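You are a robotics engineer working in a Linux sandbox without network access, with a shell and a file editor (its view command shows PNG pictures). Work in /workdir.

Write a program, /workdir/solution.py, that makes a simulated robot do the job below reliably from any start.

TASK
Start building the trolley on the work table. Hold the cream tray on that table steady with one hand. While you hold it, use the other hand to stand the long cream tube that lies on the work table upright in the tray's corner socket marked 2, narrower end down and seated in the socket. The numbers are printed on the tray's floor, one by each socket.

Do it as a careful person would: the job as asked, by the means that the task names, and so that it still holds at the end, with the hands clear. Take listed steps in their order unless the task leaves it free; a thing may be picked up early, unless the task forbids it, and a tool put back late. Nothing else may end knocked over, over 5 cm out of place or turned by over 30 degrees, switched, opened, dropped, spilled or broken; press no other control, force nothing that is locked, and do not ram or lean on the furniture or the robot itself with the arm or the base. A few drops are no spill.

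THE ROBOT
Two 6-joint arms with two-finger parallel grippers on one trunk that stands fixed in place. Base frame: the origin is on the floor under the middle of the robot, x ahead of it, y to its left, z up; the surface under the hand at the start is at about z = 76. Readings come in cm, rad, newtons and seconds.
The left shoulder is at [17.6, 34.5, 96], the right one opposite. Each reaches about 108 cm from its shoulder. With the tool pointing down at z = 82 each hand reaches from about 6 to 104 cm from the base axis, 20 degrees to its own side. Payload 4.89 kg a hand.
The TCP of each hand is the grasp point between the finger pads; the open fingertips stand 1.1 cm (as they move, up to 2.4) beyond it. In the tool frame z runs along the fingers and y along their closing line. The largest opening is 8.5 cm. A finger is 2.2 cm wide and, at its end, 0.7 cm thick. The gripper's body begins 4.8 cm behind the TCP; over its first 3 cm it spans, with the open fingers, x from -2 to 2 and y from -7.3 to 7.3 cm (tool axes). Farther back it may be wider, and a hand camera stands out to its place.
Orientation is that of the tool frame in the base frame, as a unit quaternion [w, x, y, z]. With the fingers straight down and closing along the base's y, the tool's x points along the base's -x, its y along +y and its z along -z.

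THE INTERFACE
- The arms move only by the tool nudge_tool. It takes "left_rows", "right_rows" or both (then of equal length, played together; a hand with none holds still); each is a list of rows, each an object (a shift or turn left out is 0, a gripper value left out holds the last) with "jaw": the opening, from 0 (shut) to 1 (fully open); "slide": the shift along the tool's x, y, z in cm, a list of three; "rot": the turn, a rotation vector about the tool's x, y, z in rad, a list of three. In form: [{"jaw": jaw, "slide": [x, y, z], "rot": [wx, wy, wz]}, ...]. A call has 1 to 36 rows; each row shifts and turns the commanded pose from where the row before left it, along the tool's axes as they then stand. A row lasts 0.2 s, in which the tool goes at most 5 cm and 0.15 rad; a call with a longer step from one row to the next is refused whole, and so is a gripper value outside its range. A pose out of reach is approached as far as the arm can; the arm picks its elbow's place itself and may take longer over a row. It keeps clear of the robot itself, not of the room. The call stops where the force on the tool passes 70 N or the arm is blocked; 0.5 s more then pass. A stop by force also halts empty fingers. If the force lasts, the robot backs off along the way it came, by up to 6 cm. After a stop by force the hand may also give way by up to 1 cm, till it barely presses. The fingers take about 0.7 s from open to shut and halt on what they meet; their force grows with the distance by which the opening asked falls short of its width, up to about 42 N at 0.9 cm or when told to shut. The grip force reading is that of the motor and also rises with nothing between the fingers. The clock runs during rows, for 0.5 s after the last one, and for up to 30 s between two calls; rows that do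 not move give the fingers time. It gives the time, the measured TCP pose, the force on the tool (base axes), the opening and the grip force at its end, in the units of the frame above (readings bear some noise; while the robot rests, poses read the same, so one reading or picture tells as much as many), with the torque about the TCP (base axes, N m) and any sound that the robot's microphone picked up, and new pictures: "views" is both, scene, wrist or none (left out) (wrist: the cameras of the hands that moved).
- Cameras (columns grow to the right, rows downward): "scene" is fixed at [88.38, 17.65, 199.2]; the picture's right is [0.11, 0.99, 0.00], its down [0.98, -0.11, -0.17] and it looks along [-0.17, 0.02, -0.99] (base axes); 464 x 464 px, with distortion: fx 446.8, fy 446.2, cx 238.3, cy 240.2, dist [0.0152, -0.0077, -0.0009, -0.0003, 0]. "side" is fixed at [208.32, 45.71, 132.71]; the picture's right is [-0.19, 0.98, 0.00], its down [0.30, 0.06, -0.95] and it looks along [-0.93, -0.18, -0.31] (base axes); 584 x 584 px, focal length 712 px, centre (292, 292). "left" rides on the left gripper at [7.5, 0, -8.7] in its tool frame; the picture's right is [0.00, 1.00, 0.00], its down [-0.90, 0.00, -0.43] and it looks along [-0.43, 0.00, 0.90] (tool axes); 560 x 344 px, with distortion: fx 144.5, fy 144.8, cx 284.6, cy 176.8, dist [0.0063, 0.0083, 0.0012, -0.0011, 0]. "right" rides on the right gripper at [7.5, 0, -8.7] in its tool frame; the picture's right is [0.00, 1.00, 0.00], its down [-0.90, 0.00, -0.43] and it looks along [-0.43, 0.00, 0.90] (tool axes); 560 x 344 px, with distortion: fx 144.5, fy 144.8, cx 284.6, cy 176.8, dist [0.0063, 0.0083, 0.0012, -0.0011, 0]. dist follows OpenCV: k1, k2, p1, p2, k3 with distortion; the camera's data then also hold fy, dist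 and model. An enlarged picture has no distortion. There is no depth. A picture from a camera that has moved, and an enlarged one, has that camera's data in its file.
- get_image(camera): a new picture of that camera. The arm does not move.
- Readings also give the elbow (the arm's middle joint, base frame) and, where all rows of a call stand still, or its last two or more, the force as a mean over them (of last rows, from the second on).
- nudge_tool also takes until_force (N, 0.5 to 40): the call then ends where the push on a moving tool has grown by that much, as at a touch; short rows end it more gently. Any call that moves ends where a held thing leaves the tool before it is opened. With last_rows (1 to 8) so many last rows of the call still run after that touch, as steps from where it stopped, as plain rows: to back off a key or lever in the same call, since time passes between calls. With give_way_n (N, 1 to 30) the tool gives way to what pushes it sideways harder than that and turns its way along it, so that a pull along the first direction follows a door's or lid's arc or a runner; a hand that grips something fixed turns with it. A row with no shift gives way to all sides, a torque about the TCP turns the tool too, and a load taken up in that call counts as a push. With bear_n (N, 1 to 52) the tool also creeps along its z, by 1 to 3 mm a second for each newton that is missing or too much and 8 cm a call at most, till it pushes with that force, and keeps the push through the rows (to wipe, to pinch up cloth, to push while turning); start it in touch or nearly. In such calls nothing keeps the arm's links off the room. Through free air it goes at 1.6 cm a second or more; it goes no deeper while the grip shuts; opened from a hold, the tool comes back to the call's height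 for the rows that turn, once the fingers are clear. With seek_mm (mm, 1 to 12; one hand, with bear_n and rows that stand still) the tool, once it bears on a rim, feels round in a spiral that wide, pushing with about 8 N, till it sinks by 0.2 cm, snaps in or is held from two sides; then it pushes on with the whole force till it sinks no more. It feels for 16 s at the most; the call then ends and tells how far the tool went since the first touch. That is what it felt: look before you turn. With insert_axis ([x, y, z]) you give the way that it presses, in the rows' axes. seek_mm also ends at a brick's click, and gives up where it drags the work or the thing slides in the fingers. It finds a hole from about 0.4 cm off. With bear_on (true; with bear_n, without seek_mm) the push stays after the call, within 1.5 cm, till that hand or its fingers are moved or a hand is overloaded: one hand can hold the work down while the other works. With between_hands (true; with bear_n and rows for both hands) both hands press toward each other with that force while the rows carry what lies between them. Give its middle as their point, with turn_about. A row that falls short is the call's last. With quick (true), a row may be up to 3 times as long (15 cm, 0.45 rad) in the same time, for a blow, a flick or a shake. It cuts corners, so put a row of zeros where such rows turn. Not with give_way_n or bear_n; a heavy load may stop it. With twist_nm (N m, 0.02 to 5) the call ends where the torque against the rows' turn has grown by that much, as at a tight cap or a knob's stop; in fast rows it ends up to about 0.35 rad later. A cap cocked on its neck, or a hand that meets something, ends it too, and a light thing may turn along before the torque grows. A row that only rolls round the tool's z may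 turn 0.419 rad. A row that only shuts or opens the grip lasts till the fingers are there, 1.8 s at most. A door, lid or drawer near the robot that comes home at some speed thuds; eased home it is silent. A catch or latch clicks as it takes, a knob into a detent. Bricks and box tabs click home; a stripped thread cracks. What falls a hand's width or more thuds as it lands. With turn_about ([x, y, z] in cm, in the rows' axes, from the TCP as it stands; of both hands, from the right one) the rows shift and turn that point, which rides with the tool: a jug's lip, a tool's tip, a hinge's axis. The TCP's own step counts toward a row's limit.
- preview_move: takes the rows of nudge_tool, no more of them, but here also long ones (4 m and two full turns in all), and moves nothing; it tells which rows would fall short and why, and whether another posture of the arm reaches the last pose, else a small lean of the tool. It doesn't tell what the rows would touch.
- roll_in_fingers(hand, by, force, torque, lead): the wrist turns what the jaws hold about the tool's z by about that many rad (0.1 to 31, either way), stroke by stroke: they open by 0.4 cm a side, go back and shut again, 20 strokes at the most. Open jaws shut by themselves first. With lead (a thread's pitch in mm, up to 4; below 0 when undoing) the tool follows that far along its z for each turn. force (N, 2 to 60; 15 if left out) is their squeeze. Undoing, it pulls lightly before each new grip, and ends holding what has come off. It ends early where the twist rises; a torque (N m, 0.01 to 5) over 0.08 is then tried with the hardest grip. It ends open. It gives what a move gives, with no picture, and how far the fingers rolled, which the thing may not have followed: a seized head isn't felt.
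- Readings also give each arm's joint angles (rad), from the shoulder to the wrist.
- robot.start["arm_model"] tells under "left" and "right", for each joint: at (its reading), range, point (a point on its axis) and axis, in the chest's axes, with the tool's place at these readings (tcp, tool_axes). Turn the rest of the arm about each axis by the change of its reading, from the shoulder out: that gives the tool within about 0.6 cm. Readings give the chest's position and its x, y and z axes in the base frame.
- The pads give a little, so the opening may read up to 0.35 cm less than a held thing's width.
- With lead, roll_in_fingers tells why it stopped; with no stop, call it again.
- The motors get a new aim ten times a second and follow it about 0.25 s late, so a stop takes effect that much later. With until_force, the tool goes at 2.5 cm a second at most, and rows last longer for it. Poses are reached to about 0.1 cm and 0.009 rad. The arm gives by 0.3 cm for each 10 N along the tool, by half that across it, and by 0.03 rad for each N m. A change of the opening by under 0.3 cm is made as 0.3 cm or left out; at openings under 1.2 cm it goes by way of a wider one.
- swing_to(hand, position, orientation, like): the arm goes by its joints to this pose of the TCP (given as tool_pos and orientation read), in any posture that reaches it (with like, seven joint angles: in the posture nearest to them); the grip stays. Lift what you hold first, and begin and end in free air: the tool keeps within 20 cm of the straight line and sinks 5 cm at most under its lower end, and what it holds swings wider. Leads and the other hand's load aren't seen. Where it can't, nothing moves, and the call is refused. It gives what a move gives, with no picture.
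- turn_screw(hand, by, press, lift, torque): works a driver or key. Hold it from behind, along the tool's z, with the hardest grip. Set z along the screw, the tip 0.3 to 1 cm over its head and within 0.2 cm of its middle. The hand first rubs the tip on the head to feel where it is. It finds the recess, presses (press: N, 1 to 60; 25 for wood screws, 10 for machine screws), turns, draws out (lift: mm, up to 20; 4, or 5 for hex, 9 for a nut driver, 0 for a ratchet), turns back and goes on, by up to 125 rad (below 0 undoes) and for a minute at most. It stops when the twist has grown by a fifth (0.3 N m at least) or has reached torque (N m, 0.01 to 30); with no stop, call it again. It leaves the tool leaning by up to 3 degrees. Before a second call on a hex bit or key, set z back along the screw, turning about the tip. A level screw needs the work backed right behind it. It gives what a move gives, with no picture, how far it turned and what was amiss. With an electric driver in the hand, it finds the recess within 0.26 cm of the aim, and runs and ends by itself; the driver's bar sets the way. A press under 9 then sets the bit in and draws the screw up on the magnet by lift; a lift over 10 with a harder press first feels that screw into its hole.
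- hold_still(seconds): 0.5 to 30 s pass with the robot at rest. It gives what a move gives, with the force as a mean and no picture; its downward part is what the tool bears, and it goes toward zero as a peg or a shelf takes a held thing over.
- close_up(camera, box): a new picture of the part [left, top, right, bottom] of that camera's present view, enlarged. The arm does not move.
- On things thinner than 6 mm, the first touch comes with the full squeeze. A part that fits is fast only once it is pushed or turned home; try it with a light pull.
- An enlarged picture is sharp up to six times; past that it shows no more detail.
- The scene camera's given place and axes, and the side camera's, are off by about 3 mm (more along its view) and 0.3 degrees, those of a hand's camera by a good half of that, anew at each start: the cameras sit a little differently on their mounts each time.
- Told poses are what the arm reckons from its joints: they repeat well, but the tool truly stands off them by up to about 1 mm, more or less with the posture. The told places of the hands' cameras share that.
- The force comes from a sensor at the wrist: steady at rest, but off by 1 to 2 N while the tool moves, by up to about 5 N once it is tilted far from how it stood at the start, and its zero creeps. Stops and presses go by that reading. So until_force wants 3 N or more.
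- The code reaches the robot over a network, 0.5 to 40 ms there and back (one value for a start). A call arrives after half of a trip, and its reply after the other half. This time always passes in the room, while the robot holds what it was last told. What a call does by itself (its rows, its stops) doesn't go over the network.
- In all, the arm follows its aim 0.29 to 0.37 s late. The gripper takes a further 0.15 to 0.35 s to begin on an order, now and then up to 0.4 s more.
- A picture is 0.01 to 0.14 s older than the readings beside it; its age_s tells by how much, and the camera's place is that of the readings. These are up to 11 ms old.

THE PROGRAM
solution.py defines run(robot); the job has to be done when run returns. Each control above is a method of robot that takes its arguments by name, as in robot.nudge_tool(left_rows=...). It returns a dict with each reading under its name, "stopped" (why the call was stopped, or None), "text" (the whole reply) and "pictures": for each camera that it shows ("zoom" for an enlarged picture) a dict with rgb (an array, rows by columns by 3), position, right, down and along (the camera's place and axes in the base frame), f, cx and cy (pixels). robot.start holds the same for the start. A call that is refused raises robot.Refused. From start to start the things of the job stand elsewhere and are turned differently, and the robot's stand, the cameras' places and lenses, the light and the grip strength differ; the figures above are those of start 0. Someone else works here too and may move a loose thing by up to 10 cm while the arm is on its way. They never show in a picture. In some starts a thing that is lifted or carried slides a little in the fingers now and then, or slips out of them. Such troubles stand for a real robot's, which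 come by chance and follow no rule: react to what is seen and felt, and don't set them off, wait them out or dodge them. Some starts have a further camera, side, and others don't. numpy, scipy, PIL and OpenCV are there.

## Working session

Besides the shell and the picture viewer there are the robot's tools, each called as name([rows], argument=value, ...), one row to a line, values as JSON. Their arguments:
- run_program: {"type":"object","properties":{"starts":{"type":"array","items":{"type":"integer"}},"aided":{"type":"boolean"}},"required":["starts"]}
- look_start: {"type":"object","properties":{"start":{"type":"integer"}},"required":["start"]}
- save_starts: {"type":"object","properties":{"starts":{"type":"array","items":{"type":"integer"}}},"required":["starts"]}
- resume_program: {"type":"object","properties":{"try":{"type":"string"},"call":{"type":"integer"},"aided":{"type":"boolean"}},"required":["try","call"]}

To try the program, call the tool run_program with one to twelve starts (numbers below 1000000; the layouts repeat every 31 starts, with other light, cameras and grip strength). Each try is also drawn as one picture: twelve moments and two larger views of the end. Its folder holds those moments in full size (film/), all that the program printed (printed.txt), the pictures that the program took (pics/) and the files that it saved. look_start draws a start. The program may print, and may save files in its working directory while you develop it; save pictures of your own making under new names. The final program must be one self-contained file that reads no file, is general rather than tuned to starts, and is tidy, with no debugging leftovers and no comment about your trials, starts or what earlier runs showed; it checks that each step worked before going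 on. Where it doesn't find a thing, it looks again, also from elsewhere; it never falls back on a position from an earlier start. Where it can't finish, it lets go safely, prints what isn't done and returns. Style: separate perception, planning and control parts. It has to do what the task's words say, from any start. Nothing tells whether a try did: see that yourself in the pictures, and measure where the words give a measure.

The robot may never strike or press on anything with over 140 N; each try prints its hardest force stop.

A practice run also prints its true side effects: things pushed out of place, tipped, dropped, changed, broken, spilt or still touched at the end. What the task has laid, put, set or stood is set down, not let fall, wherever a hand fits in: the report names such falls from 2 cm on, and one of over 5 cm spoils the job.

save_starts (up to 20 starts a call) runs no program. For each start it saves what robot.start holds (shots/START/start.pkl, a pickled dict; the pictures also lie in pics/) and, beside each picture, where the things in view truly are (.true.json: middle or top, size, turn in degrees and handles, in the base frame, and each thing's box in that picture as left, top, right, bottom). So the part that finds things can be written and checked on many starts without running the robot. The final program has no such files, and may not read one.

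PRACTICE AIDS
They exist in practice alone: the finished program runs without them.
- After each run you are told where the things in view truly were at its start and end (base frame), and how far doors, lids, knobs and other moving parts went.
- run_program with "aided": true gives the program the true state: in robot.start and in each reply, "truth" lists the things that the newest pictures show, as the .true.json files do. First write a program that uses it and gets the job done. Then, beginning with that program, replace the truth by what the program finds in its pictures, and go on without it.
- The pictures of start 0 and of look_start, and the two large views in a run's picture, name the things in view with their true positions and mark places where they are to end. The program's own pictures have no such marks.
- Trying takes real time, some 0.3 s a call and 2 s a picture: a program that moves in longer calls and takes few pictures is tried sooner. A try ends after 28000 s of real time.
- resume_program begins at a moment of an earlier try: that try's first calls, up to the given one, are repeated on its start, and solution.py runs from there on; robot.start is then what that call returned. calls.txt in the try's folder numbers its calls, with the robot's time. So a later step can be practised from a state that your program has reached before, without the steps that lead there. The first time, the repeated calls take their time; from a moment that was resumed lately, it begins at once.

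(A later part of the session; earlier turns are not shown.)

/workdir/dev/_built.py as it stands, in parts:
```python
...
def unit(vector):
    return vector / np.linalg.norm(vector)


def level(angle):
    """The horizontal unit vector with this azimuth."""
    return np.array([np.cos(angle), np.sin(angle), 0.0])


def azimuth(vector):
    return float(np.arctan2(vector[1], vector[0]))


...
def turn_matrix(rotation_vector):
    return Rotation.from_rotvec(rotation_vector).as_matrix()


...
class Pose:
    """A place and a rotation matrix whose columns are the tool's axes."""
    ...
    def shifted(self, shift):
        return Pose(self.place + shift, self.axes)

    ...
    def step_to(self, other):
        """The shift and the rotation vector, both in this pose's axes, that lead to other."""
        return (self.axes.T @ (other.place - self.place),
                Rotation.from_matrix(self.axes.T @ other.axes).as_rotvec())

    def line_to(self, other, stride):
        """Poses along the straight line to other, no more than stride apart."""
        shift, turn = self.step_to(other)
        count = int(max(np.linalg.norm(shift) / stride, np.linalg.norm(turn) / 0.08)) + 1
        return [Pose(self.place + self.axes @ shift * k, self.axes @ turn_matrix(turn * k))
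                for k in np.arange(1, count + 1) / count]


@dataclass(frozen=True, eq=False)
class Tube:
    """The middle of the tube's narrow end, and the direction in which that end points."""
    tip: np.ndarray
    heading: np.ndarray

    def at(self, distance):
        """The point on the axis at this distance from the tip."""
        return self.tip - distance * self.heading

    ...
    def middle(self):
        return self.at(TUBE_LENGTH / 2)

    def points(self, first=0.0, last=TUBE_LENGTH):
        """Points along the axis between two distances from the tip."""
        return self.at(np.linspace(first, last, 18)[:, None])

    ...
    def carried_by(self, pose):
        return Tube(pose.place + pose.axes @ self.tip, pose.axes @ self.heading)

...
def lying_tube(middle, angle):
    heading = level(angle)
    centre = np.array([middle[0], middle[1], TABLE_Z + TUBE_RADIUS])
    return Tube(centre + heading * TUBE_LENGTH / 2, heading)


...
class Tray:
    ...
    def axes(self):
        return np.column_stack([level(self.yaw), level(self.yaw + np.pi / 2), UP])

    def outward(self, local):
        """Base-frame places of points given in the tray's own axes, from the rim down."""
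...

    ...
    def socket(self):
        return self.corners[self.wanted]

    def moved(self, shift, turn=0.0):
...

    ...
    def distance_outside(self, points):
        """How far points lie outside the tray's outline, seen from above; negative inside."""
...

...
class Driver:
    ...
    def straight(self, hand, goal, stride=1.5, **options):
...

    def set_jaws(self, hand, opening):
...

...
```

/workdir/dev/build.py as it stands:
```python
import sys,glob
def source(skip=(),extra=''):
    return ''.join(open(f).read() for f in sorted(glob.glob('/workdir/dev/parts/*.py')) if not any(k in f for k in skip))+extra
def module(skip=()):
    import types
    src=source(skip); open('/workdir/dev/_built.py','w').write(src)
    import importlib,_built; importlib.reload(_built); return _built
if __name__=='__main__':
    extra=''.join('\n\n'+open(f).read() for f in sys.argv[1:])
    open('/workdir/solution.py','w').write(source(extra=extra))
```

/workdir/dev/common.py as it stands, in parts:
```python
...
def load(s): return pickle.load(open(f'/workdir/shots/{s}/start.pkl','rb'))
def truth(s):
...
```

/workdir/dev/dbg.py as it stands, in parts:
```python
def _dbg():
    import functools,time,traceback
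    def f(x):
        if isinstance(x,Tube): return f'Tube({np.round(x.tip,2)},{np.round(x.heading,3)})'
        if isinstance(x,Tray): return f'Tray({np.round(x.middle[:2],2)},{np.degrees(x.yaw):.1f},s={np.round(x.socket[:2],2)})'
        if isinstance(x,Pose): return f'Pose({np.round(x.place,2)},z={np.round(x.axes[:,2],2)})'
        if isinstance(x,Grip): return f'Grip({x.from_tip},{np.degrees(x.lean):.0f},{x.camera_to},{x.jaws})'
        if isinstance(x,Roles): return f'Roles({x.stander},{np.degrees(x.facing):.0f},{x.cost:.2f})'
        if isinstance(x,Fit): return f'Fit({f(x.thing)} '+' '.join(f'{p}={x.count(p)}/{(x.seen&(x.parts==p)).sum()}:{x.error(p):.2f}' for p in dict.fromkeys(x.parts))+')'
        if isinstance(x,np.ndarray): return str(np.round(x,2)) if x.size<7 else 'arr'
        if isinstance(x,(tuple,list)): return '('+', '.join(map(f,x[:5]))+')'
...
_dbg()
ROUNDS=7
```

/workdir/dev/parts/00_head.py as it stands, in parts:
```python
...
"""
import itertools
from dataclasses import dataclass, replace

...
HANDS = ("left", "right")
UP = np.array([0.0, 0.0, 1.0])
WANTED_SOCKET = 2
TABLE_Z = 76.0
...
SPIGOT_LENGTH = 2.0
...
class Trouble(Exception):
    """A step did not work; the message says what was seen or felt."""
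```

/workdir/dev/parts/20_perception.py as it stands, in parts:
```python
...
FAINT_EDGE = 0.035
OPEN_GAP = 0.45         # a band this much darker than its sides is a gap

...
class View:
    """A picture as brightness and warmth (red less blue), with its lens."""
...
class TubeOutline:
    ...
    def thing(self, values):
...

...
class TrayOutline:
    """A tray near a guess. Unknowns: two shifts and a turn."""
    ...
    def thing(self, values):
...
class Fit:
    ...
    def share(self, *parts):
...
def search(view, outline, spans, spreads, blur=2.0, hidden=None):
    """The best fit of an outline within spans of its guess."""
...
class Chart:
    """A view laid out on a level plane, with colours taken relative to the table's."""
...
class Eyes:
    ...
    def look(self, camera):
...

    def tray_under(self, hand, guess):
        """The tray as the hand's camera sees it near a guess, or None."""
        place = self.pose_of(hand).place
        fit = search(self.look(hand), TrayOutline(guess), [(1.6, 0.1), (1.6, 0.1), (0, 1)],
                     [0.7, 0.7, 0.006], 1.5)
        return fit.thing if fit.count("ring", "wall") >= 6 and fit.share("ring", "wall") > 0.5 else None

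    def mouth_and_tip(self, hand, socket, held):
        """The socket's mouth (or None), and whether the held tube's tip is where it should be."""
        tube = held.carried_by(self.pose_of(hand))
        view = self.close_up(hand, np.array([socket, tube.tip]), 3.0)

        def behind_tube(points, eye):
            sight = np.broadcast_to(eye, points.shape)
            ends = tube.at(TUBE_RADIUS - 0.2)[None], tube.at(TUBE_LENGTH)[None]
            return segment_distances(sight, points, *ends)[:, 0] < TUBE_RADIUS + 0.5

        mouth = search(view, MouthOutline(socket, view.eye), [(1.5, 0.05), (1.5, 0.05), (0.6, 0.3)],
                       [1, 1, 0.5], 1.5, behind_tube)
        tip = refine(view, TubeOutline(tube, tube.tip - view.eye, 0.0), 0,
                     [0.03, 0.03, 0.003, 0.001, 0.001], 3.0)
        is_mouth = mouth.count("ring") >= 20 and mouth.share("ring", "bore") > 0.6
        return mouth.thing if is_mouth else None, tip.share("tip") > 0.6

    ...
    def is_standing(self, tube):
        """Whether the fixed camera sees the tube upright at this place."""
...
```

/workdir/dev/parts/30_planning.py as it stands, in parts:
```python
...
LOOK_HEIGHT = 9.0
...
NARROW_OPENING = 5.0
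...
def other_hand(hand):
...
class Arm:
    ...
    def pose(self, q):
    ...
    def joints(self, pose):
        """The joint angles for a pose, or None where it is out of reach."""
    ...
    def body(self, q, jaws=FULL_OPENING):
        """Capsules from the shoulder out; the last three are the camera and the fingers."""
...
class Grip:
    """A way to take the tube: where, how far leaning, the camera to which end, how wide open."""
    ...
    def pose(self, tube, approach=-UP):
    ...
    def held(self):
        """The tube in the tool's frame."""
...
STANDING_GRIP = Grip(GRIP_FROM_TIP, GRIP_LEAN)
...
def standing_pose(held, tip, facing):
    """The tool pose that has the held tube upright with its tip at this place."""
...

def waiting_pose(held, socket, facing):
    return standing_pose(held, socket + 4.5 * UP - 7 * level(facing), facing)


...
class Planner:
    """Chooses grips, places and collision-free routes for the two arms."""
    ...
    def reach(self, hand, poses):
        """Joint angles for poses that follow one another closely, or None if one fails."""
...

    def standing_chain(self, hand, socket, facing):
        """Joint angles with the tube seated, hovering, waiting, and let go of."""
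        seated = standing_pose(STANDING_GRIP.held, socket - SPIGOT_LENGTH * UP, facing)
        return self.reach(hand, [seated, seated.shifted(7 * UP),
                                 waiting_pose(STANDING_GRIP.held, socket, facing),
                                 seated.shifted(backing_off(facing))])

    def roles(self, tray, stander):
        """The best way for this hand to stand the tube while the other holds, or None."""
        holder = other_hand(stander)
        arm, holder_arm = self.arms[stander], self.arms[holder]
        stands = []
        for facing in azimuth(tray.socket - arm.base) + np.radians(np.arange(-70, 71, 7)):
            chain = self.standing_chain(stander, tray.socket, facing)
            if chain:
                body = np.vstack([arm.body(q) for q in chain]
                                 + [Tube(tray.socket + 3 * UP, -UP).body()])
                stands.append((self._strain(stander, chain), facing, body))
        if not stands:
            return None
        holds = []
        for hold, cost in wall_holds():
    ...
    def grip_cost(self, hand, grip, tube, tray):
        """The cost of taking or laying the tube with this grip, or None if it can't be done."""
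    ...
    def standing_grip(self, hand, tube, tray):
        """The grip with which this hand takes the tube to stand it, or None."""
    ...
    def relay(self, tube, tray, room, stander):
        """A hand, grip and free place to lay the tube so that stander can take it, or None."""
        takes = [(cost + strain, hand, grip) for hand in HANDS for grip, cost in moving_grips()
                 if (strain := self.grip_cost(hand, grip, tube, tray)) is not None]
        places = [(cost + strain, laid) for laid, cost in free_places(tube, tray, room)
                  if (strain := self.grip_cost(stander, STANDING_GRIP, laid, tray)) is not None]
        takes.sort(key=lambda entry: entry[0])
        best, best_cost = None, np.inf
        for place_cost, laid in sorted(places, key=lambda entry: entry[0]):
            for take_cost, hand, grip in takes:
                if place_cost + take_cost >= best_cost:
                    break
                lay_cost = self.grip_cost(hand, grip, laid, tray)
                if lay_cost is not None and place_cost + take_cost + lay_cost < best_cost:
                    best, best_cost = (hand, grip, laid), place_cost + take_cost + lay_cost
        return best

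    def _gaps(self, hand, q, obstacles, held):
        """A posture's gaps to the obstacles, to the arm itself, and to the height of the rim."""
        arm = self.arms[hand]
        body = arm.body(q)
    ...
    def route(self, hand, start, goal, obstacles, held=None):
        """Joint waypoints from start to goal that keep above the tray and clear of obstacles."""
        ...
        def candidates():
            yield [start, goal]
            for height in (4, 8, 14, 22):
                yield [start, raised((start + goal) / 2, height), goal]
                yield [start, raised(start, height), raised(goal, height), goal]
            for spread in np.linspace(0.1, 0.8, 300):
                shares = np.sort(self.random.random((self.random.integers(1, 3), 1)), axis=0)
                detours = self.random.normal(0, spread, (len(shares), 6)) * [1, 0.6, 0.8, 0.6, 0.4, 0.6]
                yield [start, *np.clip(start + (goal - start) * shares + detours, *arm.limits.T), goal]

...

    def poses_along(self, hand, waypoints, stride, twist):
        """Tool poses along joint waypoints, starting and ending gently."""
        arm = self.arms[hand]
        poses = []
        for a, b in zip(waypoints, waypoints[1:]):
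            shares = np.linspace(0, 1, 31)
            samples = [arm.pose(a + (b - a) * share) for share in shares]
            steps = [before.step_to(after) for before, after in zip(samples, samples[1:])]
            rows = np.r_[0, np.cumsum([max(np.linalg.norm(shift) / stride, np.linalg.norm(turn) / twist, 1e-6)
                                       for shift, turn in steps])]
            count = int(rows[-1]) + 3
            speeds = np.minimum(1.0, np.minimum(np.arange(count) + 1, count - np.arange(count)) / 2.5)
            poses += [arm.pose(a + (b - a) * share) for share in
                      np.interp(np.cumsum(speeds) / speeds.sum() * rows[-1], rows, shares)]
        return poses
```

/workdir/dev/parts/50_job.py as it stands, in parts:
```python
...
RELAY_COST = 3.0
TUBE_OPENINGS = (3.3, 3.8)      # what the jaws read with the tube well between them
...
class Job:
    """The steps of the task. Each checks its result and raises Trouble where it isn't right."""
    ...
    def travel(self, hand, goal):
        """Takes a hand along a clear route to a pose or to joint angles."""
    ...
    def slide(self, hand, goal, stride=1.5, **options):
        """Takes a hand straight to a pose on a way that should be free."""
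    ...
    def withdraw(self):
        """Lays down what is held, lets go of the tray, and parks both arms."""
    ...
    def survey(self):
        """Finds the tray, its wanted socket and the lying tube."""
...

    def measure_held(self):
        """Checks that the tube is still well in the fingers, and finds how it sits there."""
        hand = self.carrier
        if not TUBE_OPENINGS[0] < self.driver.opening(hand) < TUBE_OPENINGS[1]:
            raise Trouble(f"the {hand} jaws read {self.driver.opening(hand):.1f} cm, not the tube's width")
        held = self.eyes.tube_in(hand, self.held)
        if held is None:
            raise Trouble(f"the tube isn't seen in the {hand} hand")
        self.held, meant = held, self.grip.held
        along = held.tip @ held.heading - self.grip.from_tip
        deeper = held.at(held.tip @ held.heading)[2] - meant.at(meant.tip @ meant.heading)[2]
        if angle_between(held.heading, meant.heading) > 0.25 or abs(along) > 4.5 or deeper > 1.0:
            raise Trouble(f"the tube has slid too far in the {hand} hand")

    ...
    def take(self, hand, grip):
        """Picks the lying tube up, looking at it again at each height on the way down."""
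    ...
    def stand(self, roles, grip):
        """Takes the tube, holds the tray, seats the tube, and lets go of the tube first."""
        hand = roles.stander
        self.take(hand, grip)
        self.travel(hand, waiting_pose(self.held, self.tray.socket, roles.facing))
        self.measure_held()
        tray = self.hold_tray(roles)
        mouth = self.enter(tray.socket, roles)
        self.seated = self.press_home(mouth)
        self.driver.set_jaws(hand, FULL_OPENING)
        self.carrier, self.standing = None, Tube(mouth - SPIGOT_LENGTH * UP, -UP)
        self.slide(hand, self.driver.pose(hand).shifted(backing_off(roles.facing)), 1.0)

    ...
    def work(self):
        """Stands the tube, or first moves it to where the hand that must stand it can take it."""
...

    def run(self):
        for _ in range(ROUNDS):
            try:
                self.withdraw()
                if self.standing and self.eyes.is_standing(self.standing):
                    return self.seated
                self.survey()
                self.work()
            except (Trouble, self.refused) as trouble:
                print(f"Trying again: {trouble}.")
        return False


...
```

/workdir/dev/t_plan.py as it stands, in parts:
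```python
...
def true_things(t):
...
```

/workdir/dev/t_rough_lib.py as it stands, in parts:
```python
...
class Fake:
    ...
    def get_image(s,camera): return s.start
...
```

```bash
cd /workdir/dev; cat > ed.py <<'E'
def sub(f,a,b):
    s=open(f).read(); assert s.count(a)==1,(f,a,s.count(a)); open(f,'w').write(s.replace(a,b))
def between(f,a,b,new):
    s=open(f).read(); i=s.index(a); j=s.index(b,i) if b else len(s); open(f,'w').write(s[:i]+new+s[j:])
H,G,P,L,C,J=('/workdir/dev/parts/'+n+'.py' for n in '00_head 10_geometry 20_perception 30_planning 40_control 50_job'.split())
E
python - <<'E'
from ed import *
sub(G,'''                for k in np.arange(1, count + 1) / count]
''','''                for k in np.arange(1, count + 1) / count]

    def sweep_to(self, other, arch, long_way):
        """Poses on an arch to other that turn about the vertical and tilt no more than needed."""
        turn = other.axes @ self.axes.T
        yaw = np.arctan2(turn[1, 0] - turn[0, 1], turn[0, 0] + turn[1, 1])
        tilt = Rotation.from_matrix(turn_matrix(-yaw * UP) @ turn).as_rotvec()
        yaw -= long_way * np.copysign(2 * np.pi, yaw)
        return [Pose(self.place + k * (other.place - self.place) + arch * np.sin(np.pi * k) * UP,
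                     turn_matrix(k * yaw * UP) @ turn_matrix(k * tilt) @ self.axes)
                for k in np.linspace(0, 1, 25)]
''')
sub(L,'''            yield [start, goal]
            for height''','''            for arch, long_way in itertools.product((0, 2, 4, 7) if held else (), (False, True)):
                chain = self.reach(hand, arm.pose(start).sweep_to(arm.pose(goal), arch, long_way))
                if chain and np.abs(np.diff(chain, axis=0)).max() < 0.35:
                    yield chain
            yield [start, goal]
            for height''')
between(L,'    def poses_along',None,'''    def poses_along(self, hand, waypoints, stride, twist):
        """Tool poses along joint waypoints, one for each row, starting and ending gently."""
        arm = self.arms[hand]
        postures = np.vstack([np.linspace(a, b, int(np.abs(b - a).max() / 0.05) + 2)
                              for a, b in zip(waypoints, waypoints[1:])])
        poses = [arm.pose(q) for q in postures]
        steps = np.linalg.norm([a.step_to(b) for a, b in zip(poses, poses[1:])], axis=2)
        rows = np.r_[0, np.cumsum((steps / [stride, twist]).max(1) + 1e-6)]
        count = int(rows[-1]) + 3
        speeds = np.minimum(np.minimum(np.arange(count) + 1, count - np.arange(count)), 2.5)
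        times = np.cumsum(speeds) / speeds.sum() * rows[-1]
        return [arm.pose(q) for q in np.transpose([np.interp(times, rows, joint) for joint in postures.T])]


''')
sub(L,'''                lay_cost = self.grip_cost(hand, grip, laid, tray)
                if lay_cost is not None and place_cost + take_cost + lay_cost < best_cost:
                    best, best_cost = (hand, grip, laid), place_cost + take_cost + lay_cost
''','''                lay_cost = self.grip_cost(hand, grip, laid, tray)
                if lay_cost is None:
                    continue
                rolls = [self.arms[hand].joints(grip.pose(lying))[5] for lying in (tube, laid)]
                cost = place_cost + take_cost + lay_cost + 0.2 * abs(rolls[1] - rolls[0])
                if cost < best_cost:
                    best, best_cost = (hand, grip, laid), cost
''')
sub(J,'''        if not TUBE_OPENINGS[0] < self.driver.opening(hand) < TUBE_OPENINGS[1]:
            raise Trouble(f"the {hand} jaws didn't close on the tube")
        self.slide(hand, self.driver.pose(hand).shifted(LOOK_HEIGHT * UP))
        self.measure_held()
''','''        self.check_grip()
        self.slide(hand, self.driver.pose(hand).shifted(LOOK_HEIGHT * UP))
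        self.check_grip()
''')
sub(J,'''    def measure_held(self):
        """Checks that the tube is still well in the fingers, and finds how it sits there."""
        hand = self.carrier
        if not TUBE_OPENINGS[0] < self.driver.opening(hand) < TUBE_OPENINGS[1]:
            raise Trouble(f"the {hand} jaws read {self.driver.opening(hand):.1f} cm, not the tube's width")
''','''    def check_grip(self):
        opening = self.driver.opening(self.carrier)
        if not TUBE_OPENINGS[0] < opening < TUBE_OPENINGS[1]:
            raise Trouble(f"the {self.carrier} jaws read {opening:.1f} cm, not the tube's width")

    def measure_held(self):
        """Checks that the tube is still well in the fingers, and finds how it sits there."""
        hand = self.carrier
        self.check_grip()
''')
sub(J,'''        self.take(hand, grip)
        self.travel(hand, waiting''','''        self.take(hand, grip)
        self.measure_held()
        self.travel(hand, waiting''')
sub(P,"OPEN_GAP = 0.45 ","OPEN_GAP = 0.5  ")
d=open('dbg.py').read().replace("ROUNDS=7\n","").replace("    import functools,time,traceback\n","""    import functools,time,builtins
    log=open('log.txt','w')
    def print(*a): builtins.print(*a,file=log,flush=True)
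    def both(*a): print(*a); builtins.print(' '.join(map(str,a))[:130])
    globals()['print']=both
""").replace("def _dbg():","def _dbg():").replace("_dbg()\n","",1) if 0 else None
d=open('dbg.py').read().replace("ROUNDS=7\n","").replace("    import functools,time,traceback\n","""    import functools,time,builtins
    log=open('log.txt','w')
    def print(*a): builtins.print(*a,file=log,flush=True)
    def both(*a): print(*a); builtins.print(' '.join(map(str,a))[:110])
    globals()['print']=both
""")
open('dbg.py','w').write(d)
E
cat > t_plan3.py <<'E'
from viz import *
class Free:
    def around(self,p): return np.minimum(p[...,0]-self.edge,30)
for s in range(31):
    d=load(s); Pl=Planner(d); tray,tube=true_things(truth(s))
    room=Chart(View(d['pictures']['scene'],'scene'),77.8).room(tube)
    R=Free(); R.edge=tube.middle[0]-22
    t0=time.time(); opts=[]
    for h in HANDS:
        r=Pl.roles(tray,h)
        if r: g=Pl.standing_grip(h,tube,tray); opts.append((r.cost+(0 if g else RELAY_COST),r,g))
    _,r,g=min(opts,key=lambda e:e[0]); line=f'{s} {r.stander}'
    def go(h,a,b,held):
        A=Pl.arms[h]; o=other_hand(h)
        w=Pl.route(h,A.joints(a),A.joints(b),Pl.arms[o].body(Pl.arms[o].park),held)
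        ps=Pl.poses_along(h,w,3.0,0.1)
        st=np.linalg.norm([x.step_to(y) for x,y in zip([a]+ps,ps)],axis=2).max(0)
        return f' [wp {len(w)} rows {len(ps)} zmax {max(p.place[2] for p in ps):.0f} xmin {min(held.carried_by(p).middle[0] for p in ps)-R.edge:.0f} {st.round(2)}]'
    if not g:
        h,g,pl=Pl.relay(tube,tray,R,r.stander)
        line+=f' relay {h} {g.from_tip} {g.camera_to} {np.degrees(azimuth(pl.heading)):.0f}'+go(h,g.pose(tube).shifted(9*UP),g.pose(pl).shifted(9*UP),g.held); tube=pl; g=STANDING_GRIP
    line+=' stand'+go(r.stander,g.pose(tube).shifted(9*UP),waiting_pose(g.held,tray.socket,r.facing),g.held)
    print(line,f'{time.time()-t0:.1f}s')
E
python t_plan3.py
```

```text
0 left relay right 17.0 -1 90 [wp 25 rows 12 zmax 88 xmin 12 [1.08 0.09]] stand [wp 25 rows 20 zmax 97 xmin 13 [2.65 0.1 ]] 1.0s
1 left relay right 17.0 1 -90 [wp 25 rows 24 zmax 88 xmin 12 [0.5 0.1]] stand [wp 25 rows 30 zmax 97 xmin 13 [2.14 0.1 ]] 0.8s
2 left relay right 17.0 -1 -90 [wp 25 rows 44 zmax 88 xmin 12 [0.26 0.1 ]] stand [wp 25 rows 30 zmax 97 xmin 7 [2.93 0.07]] 0.9s
3 left relay right 17.0 1 -90 [wp 25 rows 24 zmax 88 xmin 12 [0.5 0.1]] stand [wp 25 rows 30 zmax 97 xmin 12 [2.89 0.07]] 0.8s
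4 left relay right 17.0 -1 90 [wp 25 rows 12 zmax 88 xmin 12 [1.08 0.09]] stand [wp 25 rows 24 zmax 97 xmin 13 [2.78 0.1 ]] 1.0s
5 right stand [wp 25 rows 21 zmax 97 xmin 23 [1.78 0.09]] 0.4s
6 left relay right 17.0 -1 90 [wp 25 rows 12 zmax 88 xmin 12 [1.08 0.09]] stand [wp 25 rows 22 zmax 97 xmin 13 [2.61 0.1 ]] 0.8s
7 right stand [wp 25 rows 26 zmax 97 xmin 7 [2.06 0.1 ]] 0.3s
8 left relay right 17.0 -1 -75 [wp 25 rows 41 zmax 88 xmin 17 [0.16 0.1 ]] stand [wp 25 rows 31 zmax 97 xmin 17 [2.89 0.07]] 1.0s
9 right stand [wp 25 rows 22 zmax 97 xmin 14 [1.59 0.1 ]] 0.4s
10 left relay right 17.0 1 150 [wp 25 rows 8 zmax 88 xmin 22 [2.47 0.01]] stand [wp 25 rows 22 zmax 97 xmin 28 [2.82 0.08]] 0.9s
11 right stand [wp 25 rows 22 zmax 97 xmin 22 [1.28 0.09]] 0.5s
12 right stand [wp 25 rows 22 zmax 97 xmin 1 [1.42 0.1 ]] 0.9s
13 right stand [wp 25 rows 26 zmax 97 xmin -1 [2.4 0.1]] 0.8s
14 left relay right 17.0 1 150 [wp 25 rows 8 zmax 88 xmin 22 [2.47 0.01]] stand [wp 25 rows 21 zmax 97 xmin 28 [2.86 0.09]] 0.9s
15 left relay right 17.0 1 -120 [wp 25 rows 19 zmax 88 xmin 22 [0.   0.09]] stand [wp 25 rows 28 zmax 97 xmin 23 [2.94 0.07]] 0.8s
16 right stand [wp 25 rows 21 zmax 97 xmin 23 [2.51 0.1 ]] 0.4s
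17 left relay right 17.0 -1 90 [wp 25 rows 12 zmax 88 xmin 12 [1.08 0.09]] stand [wp 25 rows 22 zmax 97 xmin 13 [2.58 0.09]] 0.8s
18 left relay right 17.0 -1 -90 [wp 25 rows 44 zmax 88 xmin 12 [0.28 0.1 ]] stand [wp 25 rows 29 zmax 97 xmin 13 [2.91 0.08]] 0.8s
19 left relay right 17.0 -1 -75 [wp 3 rows 43 zmax 99 xmin 17 [0.75 0.1 ]] stand [wp 25 rows 30 zmax 97 xmin 17 [2.86 0.08]] 0.9s
20 right stand [wp 25 rows 21 zmax 97 xmin 20 [0.97 0.1 ]] 0.6s
21 left relay right 17.0 1 165 [wp 25 rows 8 zmax 88 xmin 22 [2.47 0.05]] stand [wp 25 rows 22 zmax 97 xmin 28 [2.81 0.08]] 0.8s
22 left relay right 17.0 1 -90 [wp 25 rows 24 zmax 88 xmin 12 [0.45 0.1 ]] stand [wp 25 rows 30 zmax 97 xmin 12 [2.95 0.07]] 0.8s
23 right stand [wp 25 rows 21 zmax 97 xmin 23 [1.68 0.1 ]] 0.4s
24 left relay right 17.0 1 -90 [wp 25 rows 24 zmax 88 xmin 12 [0.5 0.1]] stand [wp 25 rows 30 zmax 97 xmin 13 [2.02 0.1 ]] 0.8s
25 left relay right 17.0 1 135 [wp 25 rows 6 zmax 88 xmin 22 [2.27 0.04]] stand [wp 25 rows 26 zmax 97 xmin 23 [2.86 0.08]] 0.9s
26 right stand [wp 25 rows 22 zmax 97 xmin 9 [1.12 0.1 ]] 0.8s
27 right stand [wp 25 rows 27 zmax 97 xmin 4 [2.16 0.09]] 0.4s
28 right stand [wp 25 rows 21 zmax 97 xmin 20 [0.96 0.1 ]] 0.9s
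29 left relay right 17.0 1 120 [wp 25 rows 7 zmax 88 xmin 17 [1.31 0.08]] stand [wp 25 rows 25 zmax 97 xmin 18 [2.84 0.08]] 0.8s
30 left relay right 17.0 1 -90 [wp 25 rows 24 zmax 88 xmin 12 [0.5 0.1]] stand [wp 25 rows 31 zmax 97 xmin 12 [2.95 0.07]] 0.8s
```

```bash
cd /workdir; for s in 1 3 4 5 6 7 8; do echo "== $s"; tac runs/015_start$s/printed.txt | sed '/^stand /q' | tac | grep -B1 -E "tube_in ->|tray_under ->|mouth_and_tip" | grep -v "^--" | cut -c1-190; done
```

```text
== 1
        refine -> Fit(Tube([ 69.02 -31.66  86.41],[ 0.258 -0.966  0.005]) body=24/24:0.09 spigot=12/12:0.16 collar=0/0:2.00 tip=11/11:0.21 butt=0/0:2.00)
      tube_in -> Tube([ 9.69 -0.27  7.15],[ 0.868 -0.007  0.497])
      refine -> Fit(Tube([99.4  23.38 84.91],[ 0.001 -0.002 -1.   ]) body=24/24:0.12 spigot=11/12:0.32 collar=0/0:2.00 tip=11/11:0.27 butt=0/0:2.00)
    tube_in -> Tube([ 9.66 -0.12  7.17],[ 0.865 -0.005  0.503])
      refine -> Fit(Tray([80.31 36.1 ],20.3,s=[104.44  18.35]) ring=15/20:0.73 wall=27/28:0.18)
    tray_under -> Tray([80.31 36.1 ],20.3,s=[104.44  18.35])
      refine -> Fit(Tray([80.3  36.07],20.3,s=[104.44  18.34]) ring=14/20:0.86 wall=20/20:0.10)
    tray_under -> Tray([80.3  36.07],20.3,s=[104.44  18.34])
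        refine -> Fit(Tube([104.46  18.27  83.68],[-0.001 -0.001 -1.   ]) body=4/4:0.10 spigot=12/12:0.27 collar=0/0:2.00 tip=9/11:0.48 butt=0/0:2.00)
      mouth_and_tip -> ([104.63  18.12  80.78], True)
== 3
        refine -> Fit(Tube([ 71.09 -37.01  86.46],[ 0.26  -0.966  0.006]) body=24/24:0.10 spigot=12/12:0.17 collar=0/0:2.00 tip=11/11:0.21 butt=0/0:2.00)
      tube_in -> Tube([ 9.75 -0.03  7.17],[ 0.868 -0.002  0.497])
      refine -> Fit(Tube([74.12 61.24 85.08],[ 0.04   0.019 -0.999]) body=23/24:0.17 spigot=12/12:0.24 collar=0/0:2.00 tip=8/11:0.83 butt=0/0:2.00)
    tube_in -> Tube([ 9.74 -0.12  7.46],[ 0.845 -0.007  0.535])
      refine -> Fit(Tray([86.99 34.78],159.2,s=[80.43 64.01]) ring=12/20:1.00 wall=18/18:0.04)
    tray_under -> Tray([86.99 34.78],159.2,s=[80.43 64.01])
      refine -> Fit(Tray([86.96 34.78],159.2,s=[80.4 64. ]) ring=9/20:1.11 wall=14/14:0.07)
    tray_under -> Tray([86.96 34.78],159.2,s=[80.4 64. ])
        refine -> Fit(Tube([80.47 63.9  83.63],[ 0.002 -0.008 -1.   ]) body=3/4:0.73 spigot=12/12:0.08 collar=0/0:2.00 tip=8/11:0.83 butt=0/0:2.00)
      mouth_and_tip -> ([80.76 63.96 80.45], True)
        refine -> Fit(Tube([80.65 63.96 83.66],[-0.006  0.001 -1.   ]) body=3/4:0.83 spigot=12/12:0.13 collar=0/0:2.00 tip=10/11:0.40 butt=0/0:2.00)
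      mouth_and_tip -> ([80.74 63.95 80.44], True)
== 4
        refine -> Fit(Tube([ 54.33 -21.98  87.  ],[-0.704 -0.71   0.001]) body=22/22:0.08 spigot=12/12:0.17 collar=0/0:2.00 tip=11/11:0.21 butt=0/0:2.00)
      tube_in -> Tube([ 9.97 -0.25  6.56],[ 0.867 -0.005  0.499])
      refine -> Fit(Tube([103.47  38.77  85.03],[ 0.008  0.001 -1.   ]) body=21/22:0.20 spigot=12/12:0.18 collar=0/0:2.00 tip=11/11:0.28 butt=0/0:2.00)
    tube_in -> Tube([ 9.93 -0.27  6.45],[ 0.863 -0.005  0.505])
      refine -> Fit(Tray([80.14 42.13],49.5,s=[109.86  38.42]) ring=10/32:1.41 wall=40/40:0.13)
    tray_under -> Tray([80.14 42.13],49.5,s=[109.86  38.42])
      refine -> Fit(Tray([79.58 41.47],49.5,s=[109.31  37.81]) ring=13/20:1.02 wall=41/41:0.12)
    tray_under -> Tray([79.58 41.47],49.5,s=[109.31  37.81])
        refine -> Fit(Tube([109.24  37.82  83.7 ],[-0.002 -0.001 -1.   ]) body=4/4:0.48 spigot=12/12:0.12 collar=0/0:2.00 tip=9/11:0.56 butt=0/0:2.00)
      mouth_and_tip -> ([109.21  38.28  80.66], True)
== 5
        refine -> Fit(Tube([ 46.22 -10.44  86.51],[-0.826  0.564  0.004]) body=24/24:0.09 spigot=12/12:0.15 collar=0/0:2.00 tip=11/11:0.18 butt=0/0:2.00)
      tube_in -> Tube([9.74 0.1  6.99],[0.868 0.004 0.496])
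      refine -> Fit(Tube([85.2  -3.06 84.85],[ 0.013 -0.002 -1.   ]) body=23/24:0.24 spigot=8/12:0.70 collar=0/0:2.00 tip=11/11:0.28 butt=0/0:2.00)
    tube_in -> Tube([9.75 0.05 7.14],[0.861 0.004 0.508])
      refine -> Fit(Tray([75.45 25.82],178.3,s=[91.19  0.33]) ring=0/0:2.00 wall=11/11:0.07)
    tray_under -> Tray([75.45 25.82],178.3,s=[91.19  0.33])
      refine -> Fit(Tray([75.43 26.22],178.3,s=[91.18  0.74]) ring=0/0:2.00 wall=8/8:0.08)
    tray_under -> Tray([75.43 26.22],178.3,s=[91.18  0.74])
        refine -> Fit(Tube([91.17  0.88 83.7 ],[-0.     0.004 -1.   ]) body=4/4:0.22 spigot=12/12:0.55 collar=0/0:2.00 tip=10/11:0.35 butt=0/0:2.00)
      mouth_and_tip -> ([91.31 -0.26 80.6 ], True)
        refine -> Fit(Tube([91.36 -0.25 83.77],[-0.     0.004 -1.   ]) body=4/4:0.16 spigot=12/12:0.39 collar=0/0:2.00 tip=11/11:0.25 butt=0/0:2.00)
      mouth_and_tip -> ([91.32 -0.28 80.62], True)
        refine -> Fit(Tube([91.32 -0.38 83.79],[-0.    -0.007 -1.   ]) body=4/4:0.57 spigot=12/12:0.16 collar=0/0:2.00 tip=11/11:0.37 butt=0/0:2.00)
      mouth_and_tip -> ([91.29 -0.31 80.62], True)
== 6
        refine -> Fit(Tube([65.74  3.55 87.04],[0.263 0.965 0.006]) body=24/24:0.10 spigot=12/12:0.11 collar=0/0:2.00 tip=11/11:0.13 butt=0/0:2.00)
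      tube_in -> Tube([10.05 -0.15  6.64],[ 0.869 -0.006  0.495])
      refine -> Fit(Tube([101.51  31.16  84.93],[-0.048  0.03  -0.998]) body=24/24:0.08 spigot=12/12:0.18 collar=0/0:2.00 tip=10/11:0.34 butt=0/0:2.00)
    tube_in -> Tube([10.42 -0.09  6.18],[0.897 0.006 0.443])
      refine -> Fit(Tray([79.89 36.75],41.3,s=[108.79  28.88]) ring=9/20:1.18 wall=40/40:0.13)
    tray_under -> Tray([79.89 36.75],41.3,s=[108.79  28.88])
      refine -> Fit(Tray([79.4  36.34],41.4,s=[108.31  28.5 ]) ring=3/3:0.10 wall=19/19:0.11)
    tray_under -> Tray([79.4  36.34],41.4,s=[108.31  28.5 ])
        refine -> Fit(Tube([108.22  28.51  83.7 ],[-0.005  0.001 -1.   ]) body=4/4:0.24 spigot=12/12:0.10 collar=0/0:2.00 tip=11/11:0.44 butt=0/0:2.00)
      mouth_and_tip -> ([107.86  28.58  80.49], True)
== 7
        refine -> Fit(Tube([60.8   0.45 86.79],[-0.83   0.557  0.006]) body=24/24:0.07 spigot=12/12:0.13 collar=0/0:2.00 tip=11/11:0.19 butt=0/0:2.00)
      tube_in -> Tube([9.85 0.27 6.87],[0.869 0.003 0.496])
      refine -> Fit(Tube([60.04 40.   84.87],[ 0.01   0.034 -0.999]) body=22/24:0.55 spigot=12/12:0.26 collar=0/0:2.00 tip=8/11:0.84 butt=0/0:2.00)
    tube_in -> Tube([10.06  0.29  7.04],[0.854 0.011 0.52 ])
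      refine -> Fit(Tray([94.65 45.43],50.8,s=[64.85 48.45]) ring=4/9:1.26 wall=16/16:0.11)
    tray_under -> Tray([94.65 45.43],50.8,s=[64.85 48.45])
      refine -> Fit(Tray([93.43 44.05],50.8,s=[63.63 47.08]) ring=0/0:2.00 wall=14/14:0.08)
    tray_under -> Tray([93.43 44.05],50.8,s=[63.63 47.08])
        refine -> Fit(Tube([63.69 47.08 83.72],[ 0.004  0.002 -1.   ]) body=4/4:0.60 spigot=12/12:0.28 collar=0/0:2.00 tip=10/11:0.52 butt=0/0:2.00)
      mouth_and_tip -> ([63.01 46.44 80.45], True)
        refine -> Fit(Tube([62.95 46.47 83.73],[-0.004  0.001 -1.   ]) body=4/4:0.62 spigot=12/12:0.25 collar=0/0:2.00 tip=11/11:0.81 butt=0/0:2.00)
      mouth_and_tip -> ([62.98 46.46 80.44], True)
        refine -> Fit(Tube([62.9  46.44 83.57],[-0.005 -0.001 -1.   ]) body=1/4:1.47 spigot=12/12:0.64 collar=0/0:2.00 tip=0/11:1.93 butt=0/0:2.00)
      mouth_and_tip -> ([63.01 46.44 80.47], False)
          refine -> Fit(Tube([63.04 46.49 83.37],[ 0.001 -0.021 -1.   ]) body=23/24:0.36 spigot=12/12:0.17 collar=0/0:2.00 tip=10/11:0.61 butt=0/0:2.00)
        tube_in -> Tube([10.13  0.17  6.88],[ 0.862 -0.003  0.507])
        refine -> Fit(Tube([63.1  46.39 83.7 ],[ 0.004 -0.003 -1.   ]) body=2/4:0.96 spigot=12/12:0.14 collar=0/0:2.00 tip=7/11:0.98 butt=0/0:2.00)
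      mouth_and_tip -> ([62.99 46.45 80.46], True)
        refine -> Fit(Tube([62.92 46.43 83.68],[-0.006 -0.004 -1.   ]) body=2/4:1.09 spigot=12/12:0.19 collar=0/0:2.00 tip=10/11:0.29 butt=0/0:2.00)
      mouth_and_tip -> ([63.   46.46 80.46], True)
== 8
        refine -> Fit(Tube([ 64.64 -17.6   86.8 ],[-0.364 -0.932  0.005]) body=24/24:0.06 spigot=12/12:0.09 collar=0/0:2.00 tip=11/11:0.18 butt=0/0:2.00)
      tube_in -> Tube([ 9.91 -0.24  6.85],[ 0.869 -0.004  0.495])
      refine -> Fit(Tube([85.17 64.32 85.05],[-0.001 -0.002 -1.   ]) body=23/23:0.26 spigot=12/12:0.31 collar=0/0:2.00 tip=11/11:0.34 butt=0/0:2.00)
    tube_in -> Tube([ 9.86 -0.26  6.76],[ 0.871 -0.005  0.491])
      refine -> Fit(Tray([80.72 39.74],122.3,s=[93.05 67.04]) ring=14/20:0.85 wall=20/20:0.10)
    tray_under -> Tray([80.72 39.74],122.3,s=[93.05 67.04])
      refine -> Fit(Tray([80.65 39.72],122.3,s=[92.98 67.02]) ring=14/20:0.89 wall=13/13:0.19)
    tray_under -> Tray([80.65 39.72],122.3,s=[92.98 67.02])
        refine -> Fit(Tube([92.94 66.94 83.7 ],[-0.001 -0.002 -1.   ]) body=3/4:0.69 spigot=12/12:0.17 collar=0/0:2.00 tip=11/11:0.41 butt=0/0:2.00)
      mouth_and_tip -> ([92.9  66.95 80.43], True)
```

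```bash
cd /workdir/dev; python - <<'E'
from ed import *
between(P,'    def tray_under','    def mouth_and_tip','''    def tray_under(self, hand, guess):
        """The tray, set right across the wall that the hand's camera sees under it; or None."""
        across = level(azimuth(self.pose_of(hand).axes[:, 1]))
        fit = search(self.look(hand), TrayOutline(guess), [(1.6, 0.1), (1.6, 0.1), (0, 1)],
                     [0.7, 0.7, 0.006], 1.5)
        if fit.count("ring", "wall") < 6 or fit.share("ring", "wall") < 0.5:
            return None
        return guess.moved((fit.thing.middle - guess.middle) @ across * across)

''')
sub(L,'''def waiting_pose(held, socket, facing):
    return standing_pose(held, socket + 4.5 * UP - 7 * level(facing), facing)
''','''def waiting_pose(held, tray, facing):
    """The tool pose that has the tube upright over the tray's floor, near the socket."""
    return standing_pose(held, tray.socket + 4.5 * UP + 6 * unit(tray.middle - tray.socket), facing)
''')
sub(L,'''    def standing_chain(self, hand, socket, facing):''','''    def standing_chain(self, hand, tray, facing):''')
sub(L,"STANDING_GRIP.held, socket - SPIGOT_LENGTH * UP, facing)","STANDING_GRIP.held, tray.socket - SPIGOT_LENGTH * UP, facing)")
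sub(L,"waiting_pose(STANDING_GRIP.held, socket, facing)","waiting_pose(STANDING_GRIP.held, tray, facing)")
sub(L,"self.standing_chain(stander, tray.socket, facing)","self.standing_chain(stander, tray, facing)")
sub(J,"waiting_pose(self.held, self.tray.socket, roles.facing)","waiting_pose(self.held, self.tray, roles.facing)")
between(J,'    def run(self):',None,'''    def give_up(self):
        """Lowers what is still held until it touches, opens the hands and parks them."""
        with contextlib.suppress(Trouble, self.refused):
            self.withdraw()
        if self.carrier:
            pose = self.driver.pose(self.carrier)
            self.driver.straight(self.carrier, pose.shifted((TABLE_Z + 2 - pose.place[2]) * UP), 0.5,
                                 until_force=5)
            self.driver.set_jaws(self.carrier, NARROW_OPENING)
            self.carrier = None
            self.give_up()

    def run(self):
        """Works in rounds, each from parked arms and a new look; gives what isn't done, or None."""
        for _ in range(ROUNDS):
            try:
                self.withdraw()
                if self.standing and self.eyes.is_standing(self.standing):
                    return None if self.seated else "the tube stands in the socket, but not home"
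                self.survey()
                self.work()
            except (Trouble, self.refused) as trouble:
                print(f"Trying again: {trouble}.")
        self.give_up()
        return "the tube isn't seen standing in the socket"


def run(robot):
    missing = Job(robot).run()
    print(f"Not done: {missing}." if missing else f"The tube stands seated in socket {WANTED_SOCKET}.")
''')
sub(H,'import itertools\n','import contextlib\nimport itertools\n')
E
sed -i 's/waiting_pose(g.held,tray.socket,r.facing)/waiting_pose(g.held,tray,r.facing)/' t_plan3.py; python t_plan3.py | cut -c1-170 | awk '{print $1,$2,$3,$(NF-9),$(NF-7),$(NF-3)}' | column -c 160
cat > exp5.py <<'E'
_run=run
def run(robot):
    """practice: put the tube somewhere awkward, then do the job with a fresh Job"""
    j=Job(robot); j.withdraw(); j.survey()
    seed=int(abs(robot.start['pictures']['scene']['position'][0])*1000); rng=np.random.default_rng(seed)
    mode=['in','rim','wall_out','wall_in','in','drop'][seed%6] if MODE is None else MODE
    tray=j.tray
    for attempt in range(6):
      try:
        j.withdraw(); j.survey()
        for k in range(3000):
            a=rng.uniform(0,2*np.pi)
            if mode in('in','drop'): t=lying_tube(tray.outward([rng.uniform(-8,8),rng.uniform(-12,12),0]),a); ok=tray.distance_outside(t.points()).max()<-4 or mode=='drop'
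            elif mode=='rim': t=lying_tube(tray.outward([rng.uniform(-18,18),rng.uniform(-26,26),0]),a); o=tray.distance_outside(t.points()); ok=o.max()>3 and o.min()<-5
            else:
                sgn=rng.choice([-1,1]); off=(21.5 if mode=='wall_out' else 13.0)
                t=lying_tube(tray.outward([sgn*off,rng.uniform(-3,3),0]),tray.yaw+rng.choice([-1,1])*np.pi/2); ok=t.points()[:,0].min()>j.tube.middle[0]-14
            if not ok: continue
            opts=[(h,g) for h in HANDS for g in (Grip(17.,.52,1,5.),Grip(17.,.52,-1,5.)) if j.planner.grip_cost(h,g,j.tube,tray) is not None and j.planner.reach(h,[g.pose(t).shifted(z*UP) for z in (0,9)])]
            if opts: break
        h,g=opts[0]; j.take(h,g); j.travel(h,g.pose(t).shifted(9*UP))
        if mode!='drop': j.driver.straight(h,g.pose(t).shifted((1.0 if 'wall' not in mode else 3.5)*UP),0.5,until_force=4)
        j.driver.set_jaws(h,5); j.carrier=None; j.withdraw(); break
      except Trouble as e: print('setup',e)
    print('MODE',mode,np.round(t.middle,1),np.round(t.heading,2))
    r=robot.get_image(camera='scene'); cv2.imwrite('setup.png',r['pictures']['scene']['rgb'][...,::-1])
    print([ (x['centre'],x['yaw']) for x in r['truth'] if x['name']=='trolley post'] if isinstance(r['truth'],list) else r['truth'])
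    j.tray=None; print('RESULT',j.run())
MODE=None
ROUNDS=8
E
python build.py dbg.py exp5.py
```

```text
bash: column: command not found
```

run_program(starts=[9,10,11,13,14,15,16,17], aided=true)

```text
start 9: the program ran to its end; ended at 86 s after 48 calls; force stops 0; side effects: none; picture: runs/016_start9/film.png
truly, at the start (base frame, cm): base tray middle [102.5, 20.8, 78.3], turned -113.0 degrees; trolley post middle [75.2, -20.1, 77.7], turned -124.0 degrees; base tray socket number 2 top [73.0, 15.5, 78.5], turned -113.0 degrees
truly, at the end (base frame, cm): base tray middle [102.5, 20.9, 78.3], turned -113.0 degrees; trolley post middle [91.2, 2.7, 77.8], turned 66.0 degrees; base tray socket number 2 top [73.0, 15.6, 78.5], turned -113.0 degrees
MODE wall_out [90.9  2.6 77.8] [ 0.92 -0.4   0.  ]
[([91.2, 2.7, 77.8], 66.0)]
Trying again: the arms can't reach both the tube and the socket.
Trying again: the arms can't reach both the tube and the socket.
Trying again: the arms can't reach both the tube and the socket.
Trying again: the arms can't reach both the tube and the socket.
Trying again: the arms can't reach both the tube and the socket.
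Trying again: the arms can't reach both the tube and the socket.
Trying again: the arms can't reach both the tube and the socket.
Trying again: the arms can't reach both the tube and the socket.
RESULT the tube isn't seen standing in the socket

start 10: the program ran to its end; ended at 152 s after 80 calls; force stops 0; side effects: post was dropped, not set down; picture: runs/016_start10/film.png
truly, at the start (base frame, cm): base tray middle [66.7, 20.5, 78.3], turned 74.0 degrees; trolley post middle [50.2, -30.1, 77.7], turned -124.0 degrees; base tray socket number 2 top [95.3, 29.3, 78.5], turned 74.0 degrees
truly, at the end (base frame, cm): base tray middle [66.6, 20.6, 78.3], turned 74.0 degrees; trolley post middle [96.0, 38.0, 80.9], turned 168.0 degrees; base tray socket number 2 top [95.3, 29.3, 78.5], turned 74.0 degrees
MODE in [63.3 21.6 77.8] [-0.94 -0.34  0.  ]
[([63.3, 21.6, 78.8], -70.0)]
Trying again: the tube is no longer where it was seen.
Trying again: the tray is no longer where it was seen.
Trying again: something is where the left arm should go.
Trying again: something is where the left arm should go.
Trying again: something is where the left arm should go.
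Trying again: something is where the left arm should go.
Trying again: something is where the left arm should go.
Trying again: something is where the left arm should go.
RESULT the tube isn't seen standing in the socket

start 11: the program crashed; ended at 13 s after 8 calls; force stops 0; side effects: none; picture: runs/016_start11/film.png
truly, at the start (base frame, cm): base tray middle [90.3, 41.1, 78.3], turned -47.0 degrees; trolley post middle [75.2, -15.1, 77.7], turned -124.0 degrees; base tray socket number 2 top [83.5, 11.9, 78.5], turned -47.0 degrees
truly, at the end (base frame, cm): base tray middle [90.3, 41.1, 78.3], turned -47.0 degrees; trolley post middle [75.2, -15.1, 77.7], turned -124.0 degrees; base tray socket number 2 top [83.5, 11.9, 78.5], turned -47.0 degrees
Traceback (most recent call last):
  File "solution.py", line 1666, in run
    h,g=opts[0]; j.take(h,g); j.travel(h,g.pose(t).shifted(9*UP))
        ~~~~^^^
IndexError: list index out of range

start 13: the program ran to its end; ended at 287 s after 141 calls; force stops 0; side effects: none; picture: runs/016_start13/film.png
truly, at the start (base frame, cm): base tray middle [74.5, 30.5, 78.3], turned -159.0 degrees; trolley post middle [70.2, -15.1, 77.7], turned -124.0 degrees; base tray socket number 2 top [50.3, 48.1, 78.5], turned -159.0 degrees
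truly, at the end (base frame, cm): base tray middle [74.5, 30.5, 78.3], turned -159.0 degrees; trolley post middle [78.0, 27.1, 78.8], turned -15.0 degrees; base tray socket number 2 top [50.3, 48.1, 78.5], turned -159.0 degrees
MODE in [77.9 27.  77.8] [-0.26 -0.97  0.  ]
[([78.0, 27.1, 78.8], -15.0)]
Trying again: the tube is no longer where it was seen.
Trying again: the tube is no longer where it was seen.
Trying again: the tube is no longer where it was seen.
Trying again: the tube is no longer where it was seen.
Trying again: the tube is no longer where it was seen.
Trying again: the tube is no longer where it was seen.
Trying again: the tube is no longer where it was seen.
Trying again: the tube is no longer where it was seen.
RESULT the tube isn't seen standing in the socket

start 14: the program ran to its end; ended at 153 s after 93 calls; force stops 0; side effects: none; picture: runs/016_start14/film.png
truly, at the start (base frame, cm): base tray middle [65.9, 18.8, 78.3], turned 76.0 degrees; trolley post middle [50.2, -30.1, 77.7], turned -124.0 degrees; base tray socket number 2 top [94.1, 28.8, 78.5], turned 76.0 degrees
truly, at the end (base frame, cm): base tray middle [65.9, 18.8, 78.3], turned 76.0 degrees; trolley post middle [28.2, -30.1, 77.7], turned -139.0 degrees; base tray socket number 2 top [94.1, 28.8, 78.5], turned 76.0 degrees
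setup the tube is no longer where it was seen
setup the left hand was stopped: stopped in row 7 (left hand): the held thing left the tool; the commanded pos
setup the left hand didn't arrive: stopped in row 10 (left hand): the held thing left the tool; the commanded 
setup something is where the left arm should go
setup something is where the left arm should go
setup something is where the left arm should go
MODE in [57.2 12.9 77.8] [-0.82  0.57  0.  ]
[([28.2, -30.1, 77.7], -139.0)]
Trying again: something is where the left arm should go.
Trying again: something is where the left arm should go.
Trying again: something is where the left arm should go.
Trying again: something is where the left arm should go.
Trying again: something is where the left arm should go.
Trying again: something is where the left arm should go.
Trying again: something is where the left arm should go.
Trying again: something is where the left arm should go.
RESULT the tube isn't seen standing in the socket

start 15: the program ran to its end; ended at 250 s after 133 calls; force stops 0; side effects: none; picture: runs/016_start15/film.png
truly, at the start (base frame, cm): base tray middle [63.5, 16.4, 78.3], turned 100.0 degrees; trolley post middle [50.2, -30.1, 77.7], turned -124.0 degrees; base tray socket number 2 top [85.3, 37.0, 78.5], turned 100.0 degrees
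truly, at the end (base frame, cm): base tray middle [63.5, 15.5, 78.3], turned 101.0 degrees; trolley post middle [84.9, 36.4, 95.5], turned -97.0 degrees; base tray socket number 2 top [84.9, 36.4, 78.5], turned 101.0 degrees
setup the left hand didn't arrive: stopped in row 18 (left hand): the held thing left the tool; the commanded 
setup the left hand was stopped: stopped in row 8 (left hand): the force on the tool changed by as much as was
setup the left hand was stopped: stopped in row 8 (left hand): the force on the tool changed by as much as was
setup the left hand was stopped: stopped in row 8 (left hand): the force on the tool changed by as much as was
setup the left hand was stopped: stopped in row 8 (left hand): the force on the tool changed by as much as was
setup the left hand was stopped: stopped in row 7 (left hand): the force on the tool changed by as much as was
MODE in [63.9 15.8 77.8] [0.94 0.33 0.  ]
[([58.7, 23.5, 78.8], -90.0)]
Trying again: the left hand was stopped: stopped in row 6 (left hand): the held thing left the tool; the comma
RESULT None

start 16: the program ran to its end; ended at 162 s after 81 calls; force stops 0; side effects: none; picture: runs/016_start16/film.png
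truly, at the start (base frame, cm): base tray middle [72.5, 27.2, 78.3], turned 14.0 degrees; trolley post middle [50.2, -20.1, 77.7], turned -124.0 degrees; base tray socket number 2 top [94.7, 7.1, 78.5], turned 14.0 degrees
truly, at the end (base frame, cm): base tray middle [72.5, 27.6, 78.3], turned 14.0 degrees; trolley post middle [94.8, 7.5, 95.5], turned 92.0 degrees; base tray socket number 2 top [94.8, 7.5, 78.5], turned 14.0 degrees
MODE in [70.7 36.7 77.8] [0.59 0.81 0.  ]
[([71.0, 36.6, 78.9], 144.0)]
Trying again: the left hand didn't arrive: stopped in row 8 (left hand): the held thing left the tool; the com
RESULT None

start 17: the program crashed; ended at 12 s after 8 calls; force stops 0; side effects: none; picture: runs/016_start17/film.png
truly, at the start (base frame, cm): base tray middle [78.5, 46.1, 78.3], turned 33.0 degrees; trolley post middle [75.2, -10.1, 77.7], turned -124.0 degrees; base tray socket number 2 top [105.9, 34.0, 78.5], turned 33.0 degrees
truly, at the end (base frame, cm): base tray middle [78.5, 46.1, 78.3], turned 33.0 degrees; trolley post middle [75.2, -10.1, 77.7], turned -124.0 degrees; base tray socket number 2 top [105.9, 34.0, 78.5], turned 33.0 degrees
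Traceback (most recent call last):
  File "solution.py", line 1666, in run
    h,g=opts[0]; j.take(h,g); j.travel(h,g.pose(t).shifted(9*UP))
        ~~~~^^^
IndexError: list index out of range
```

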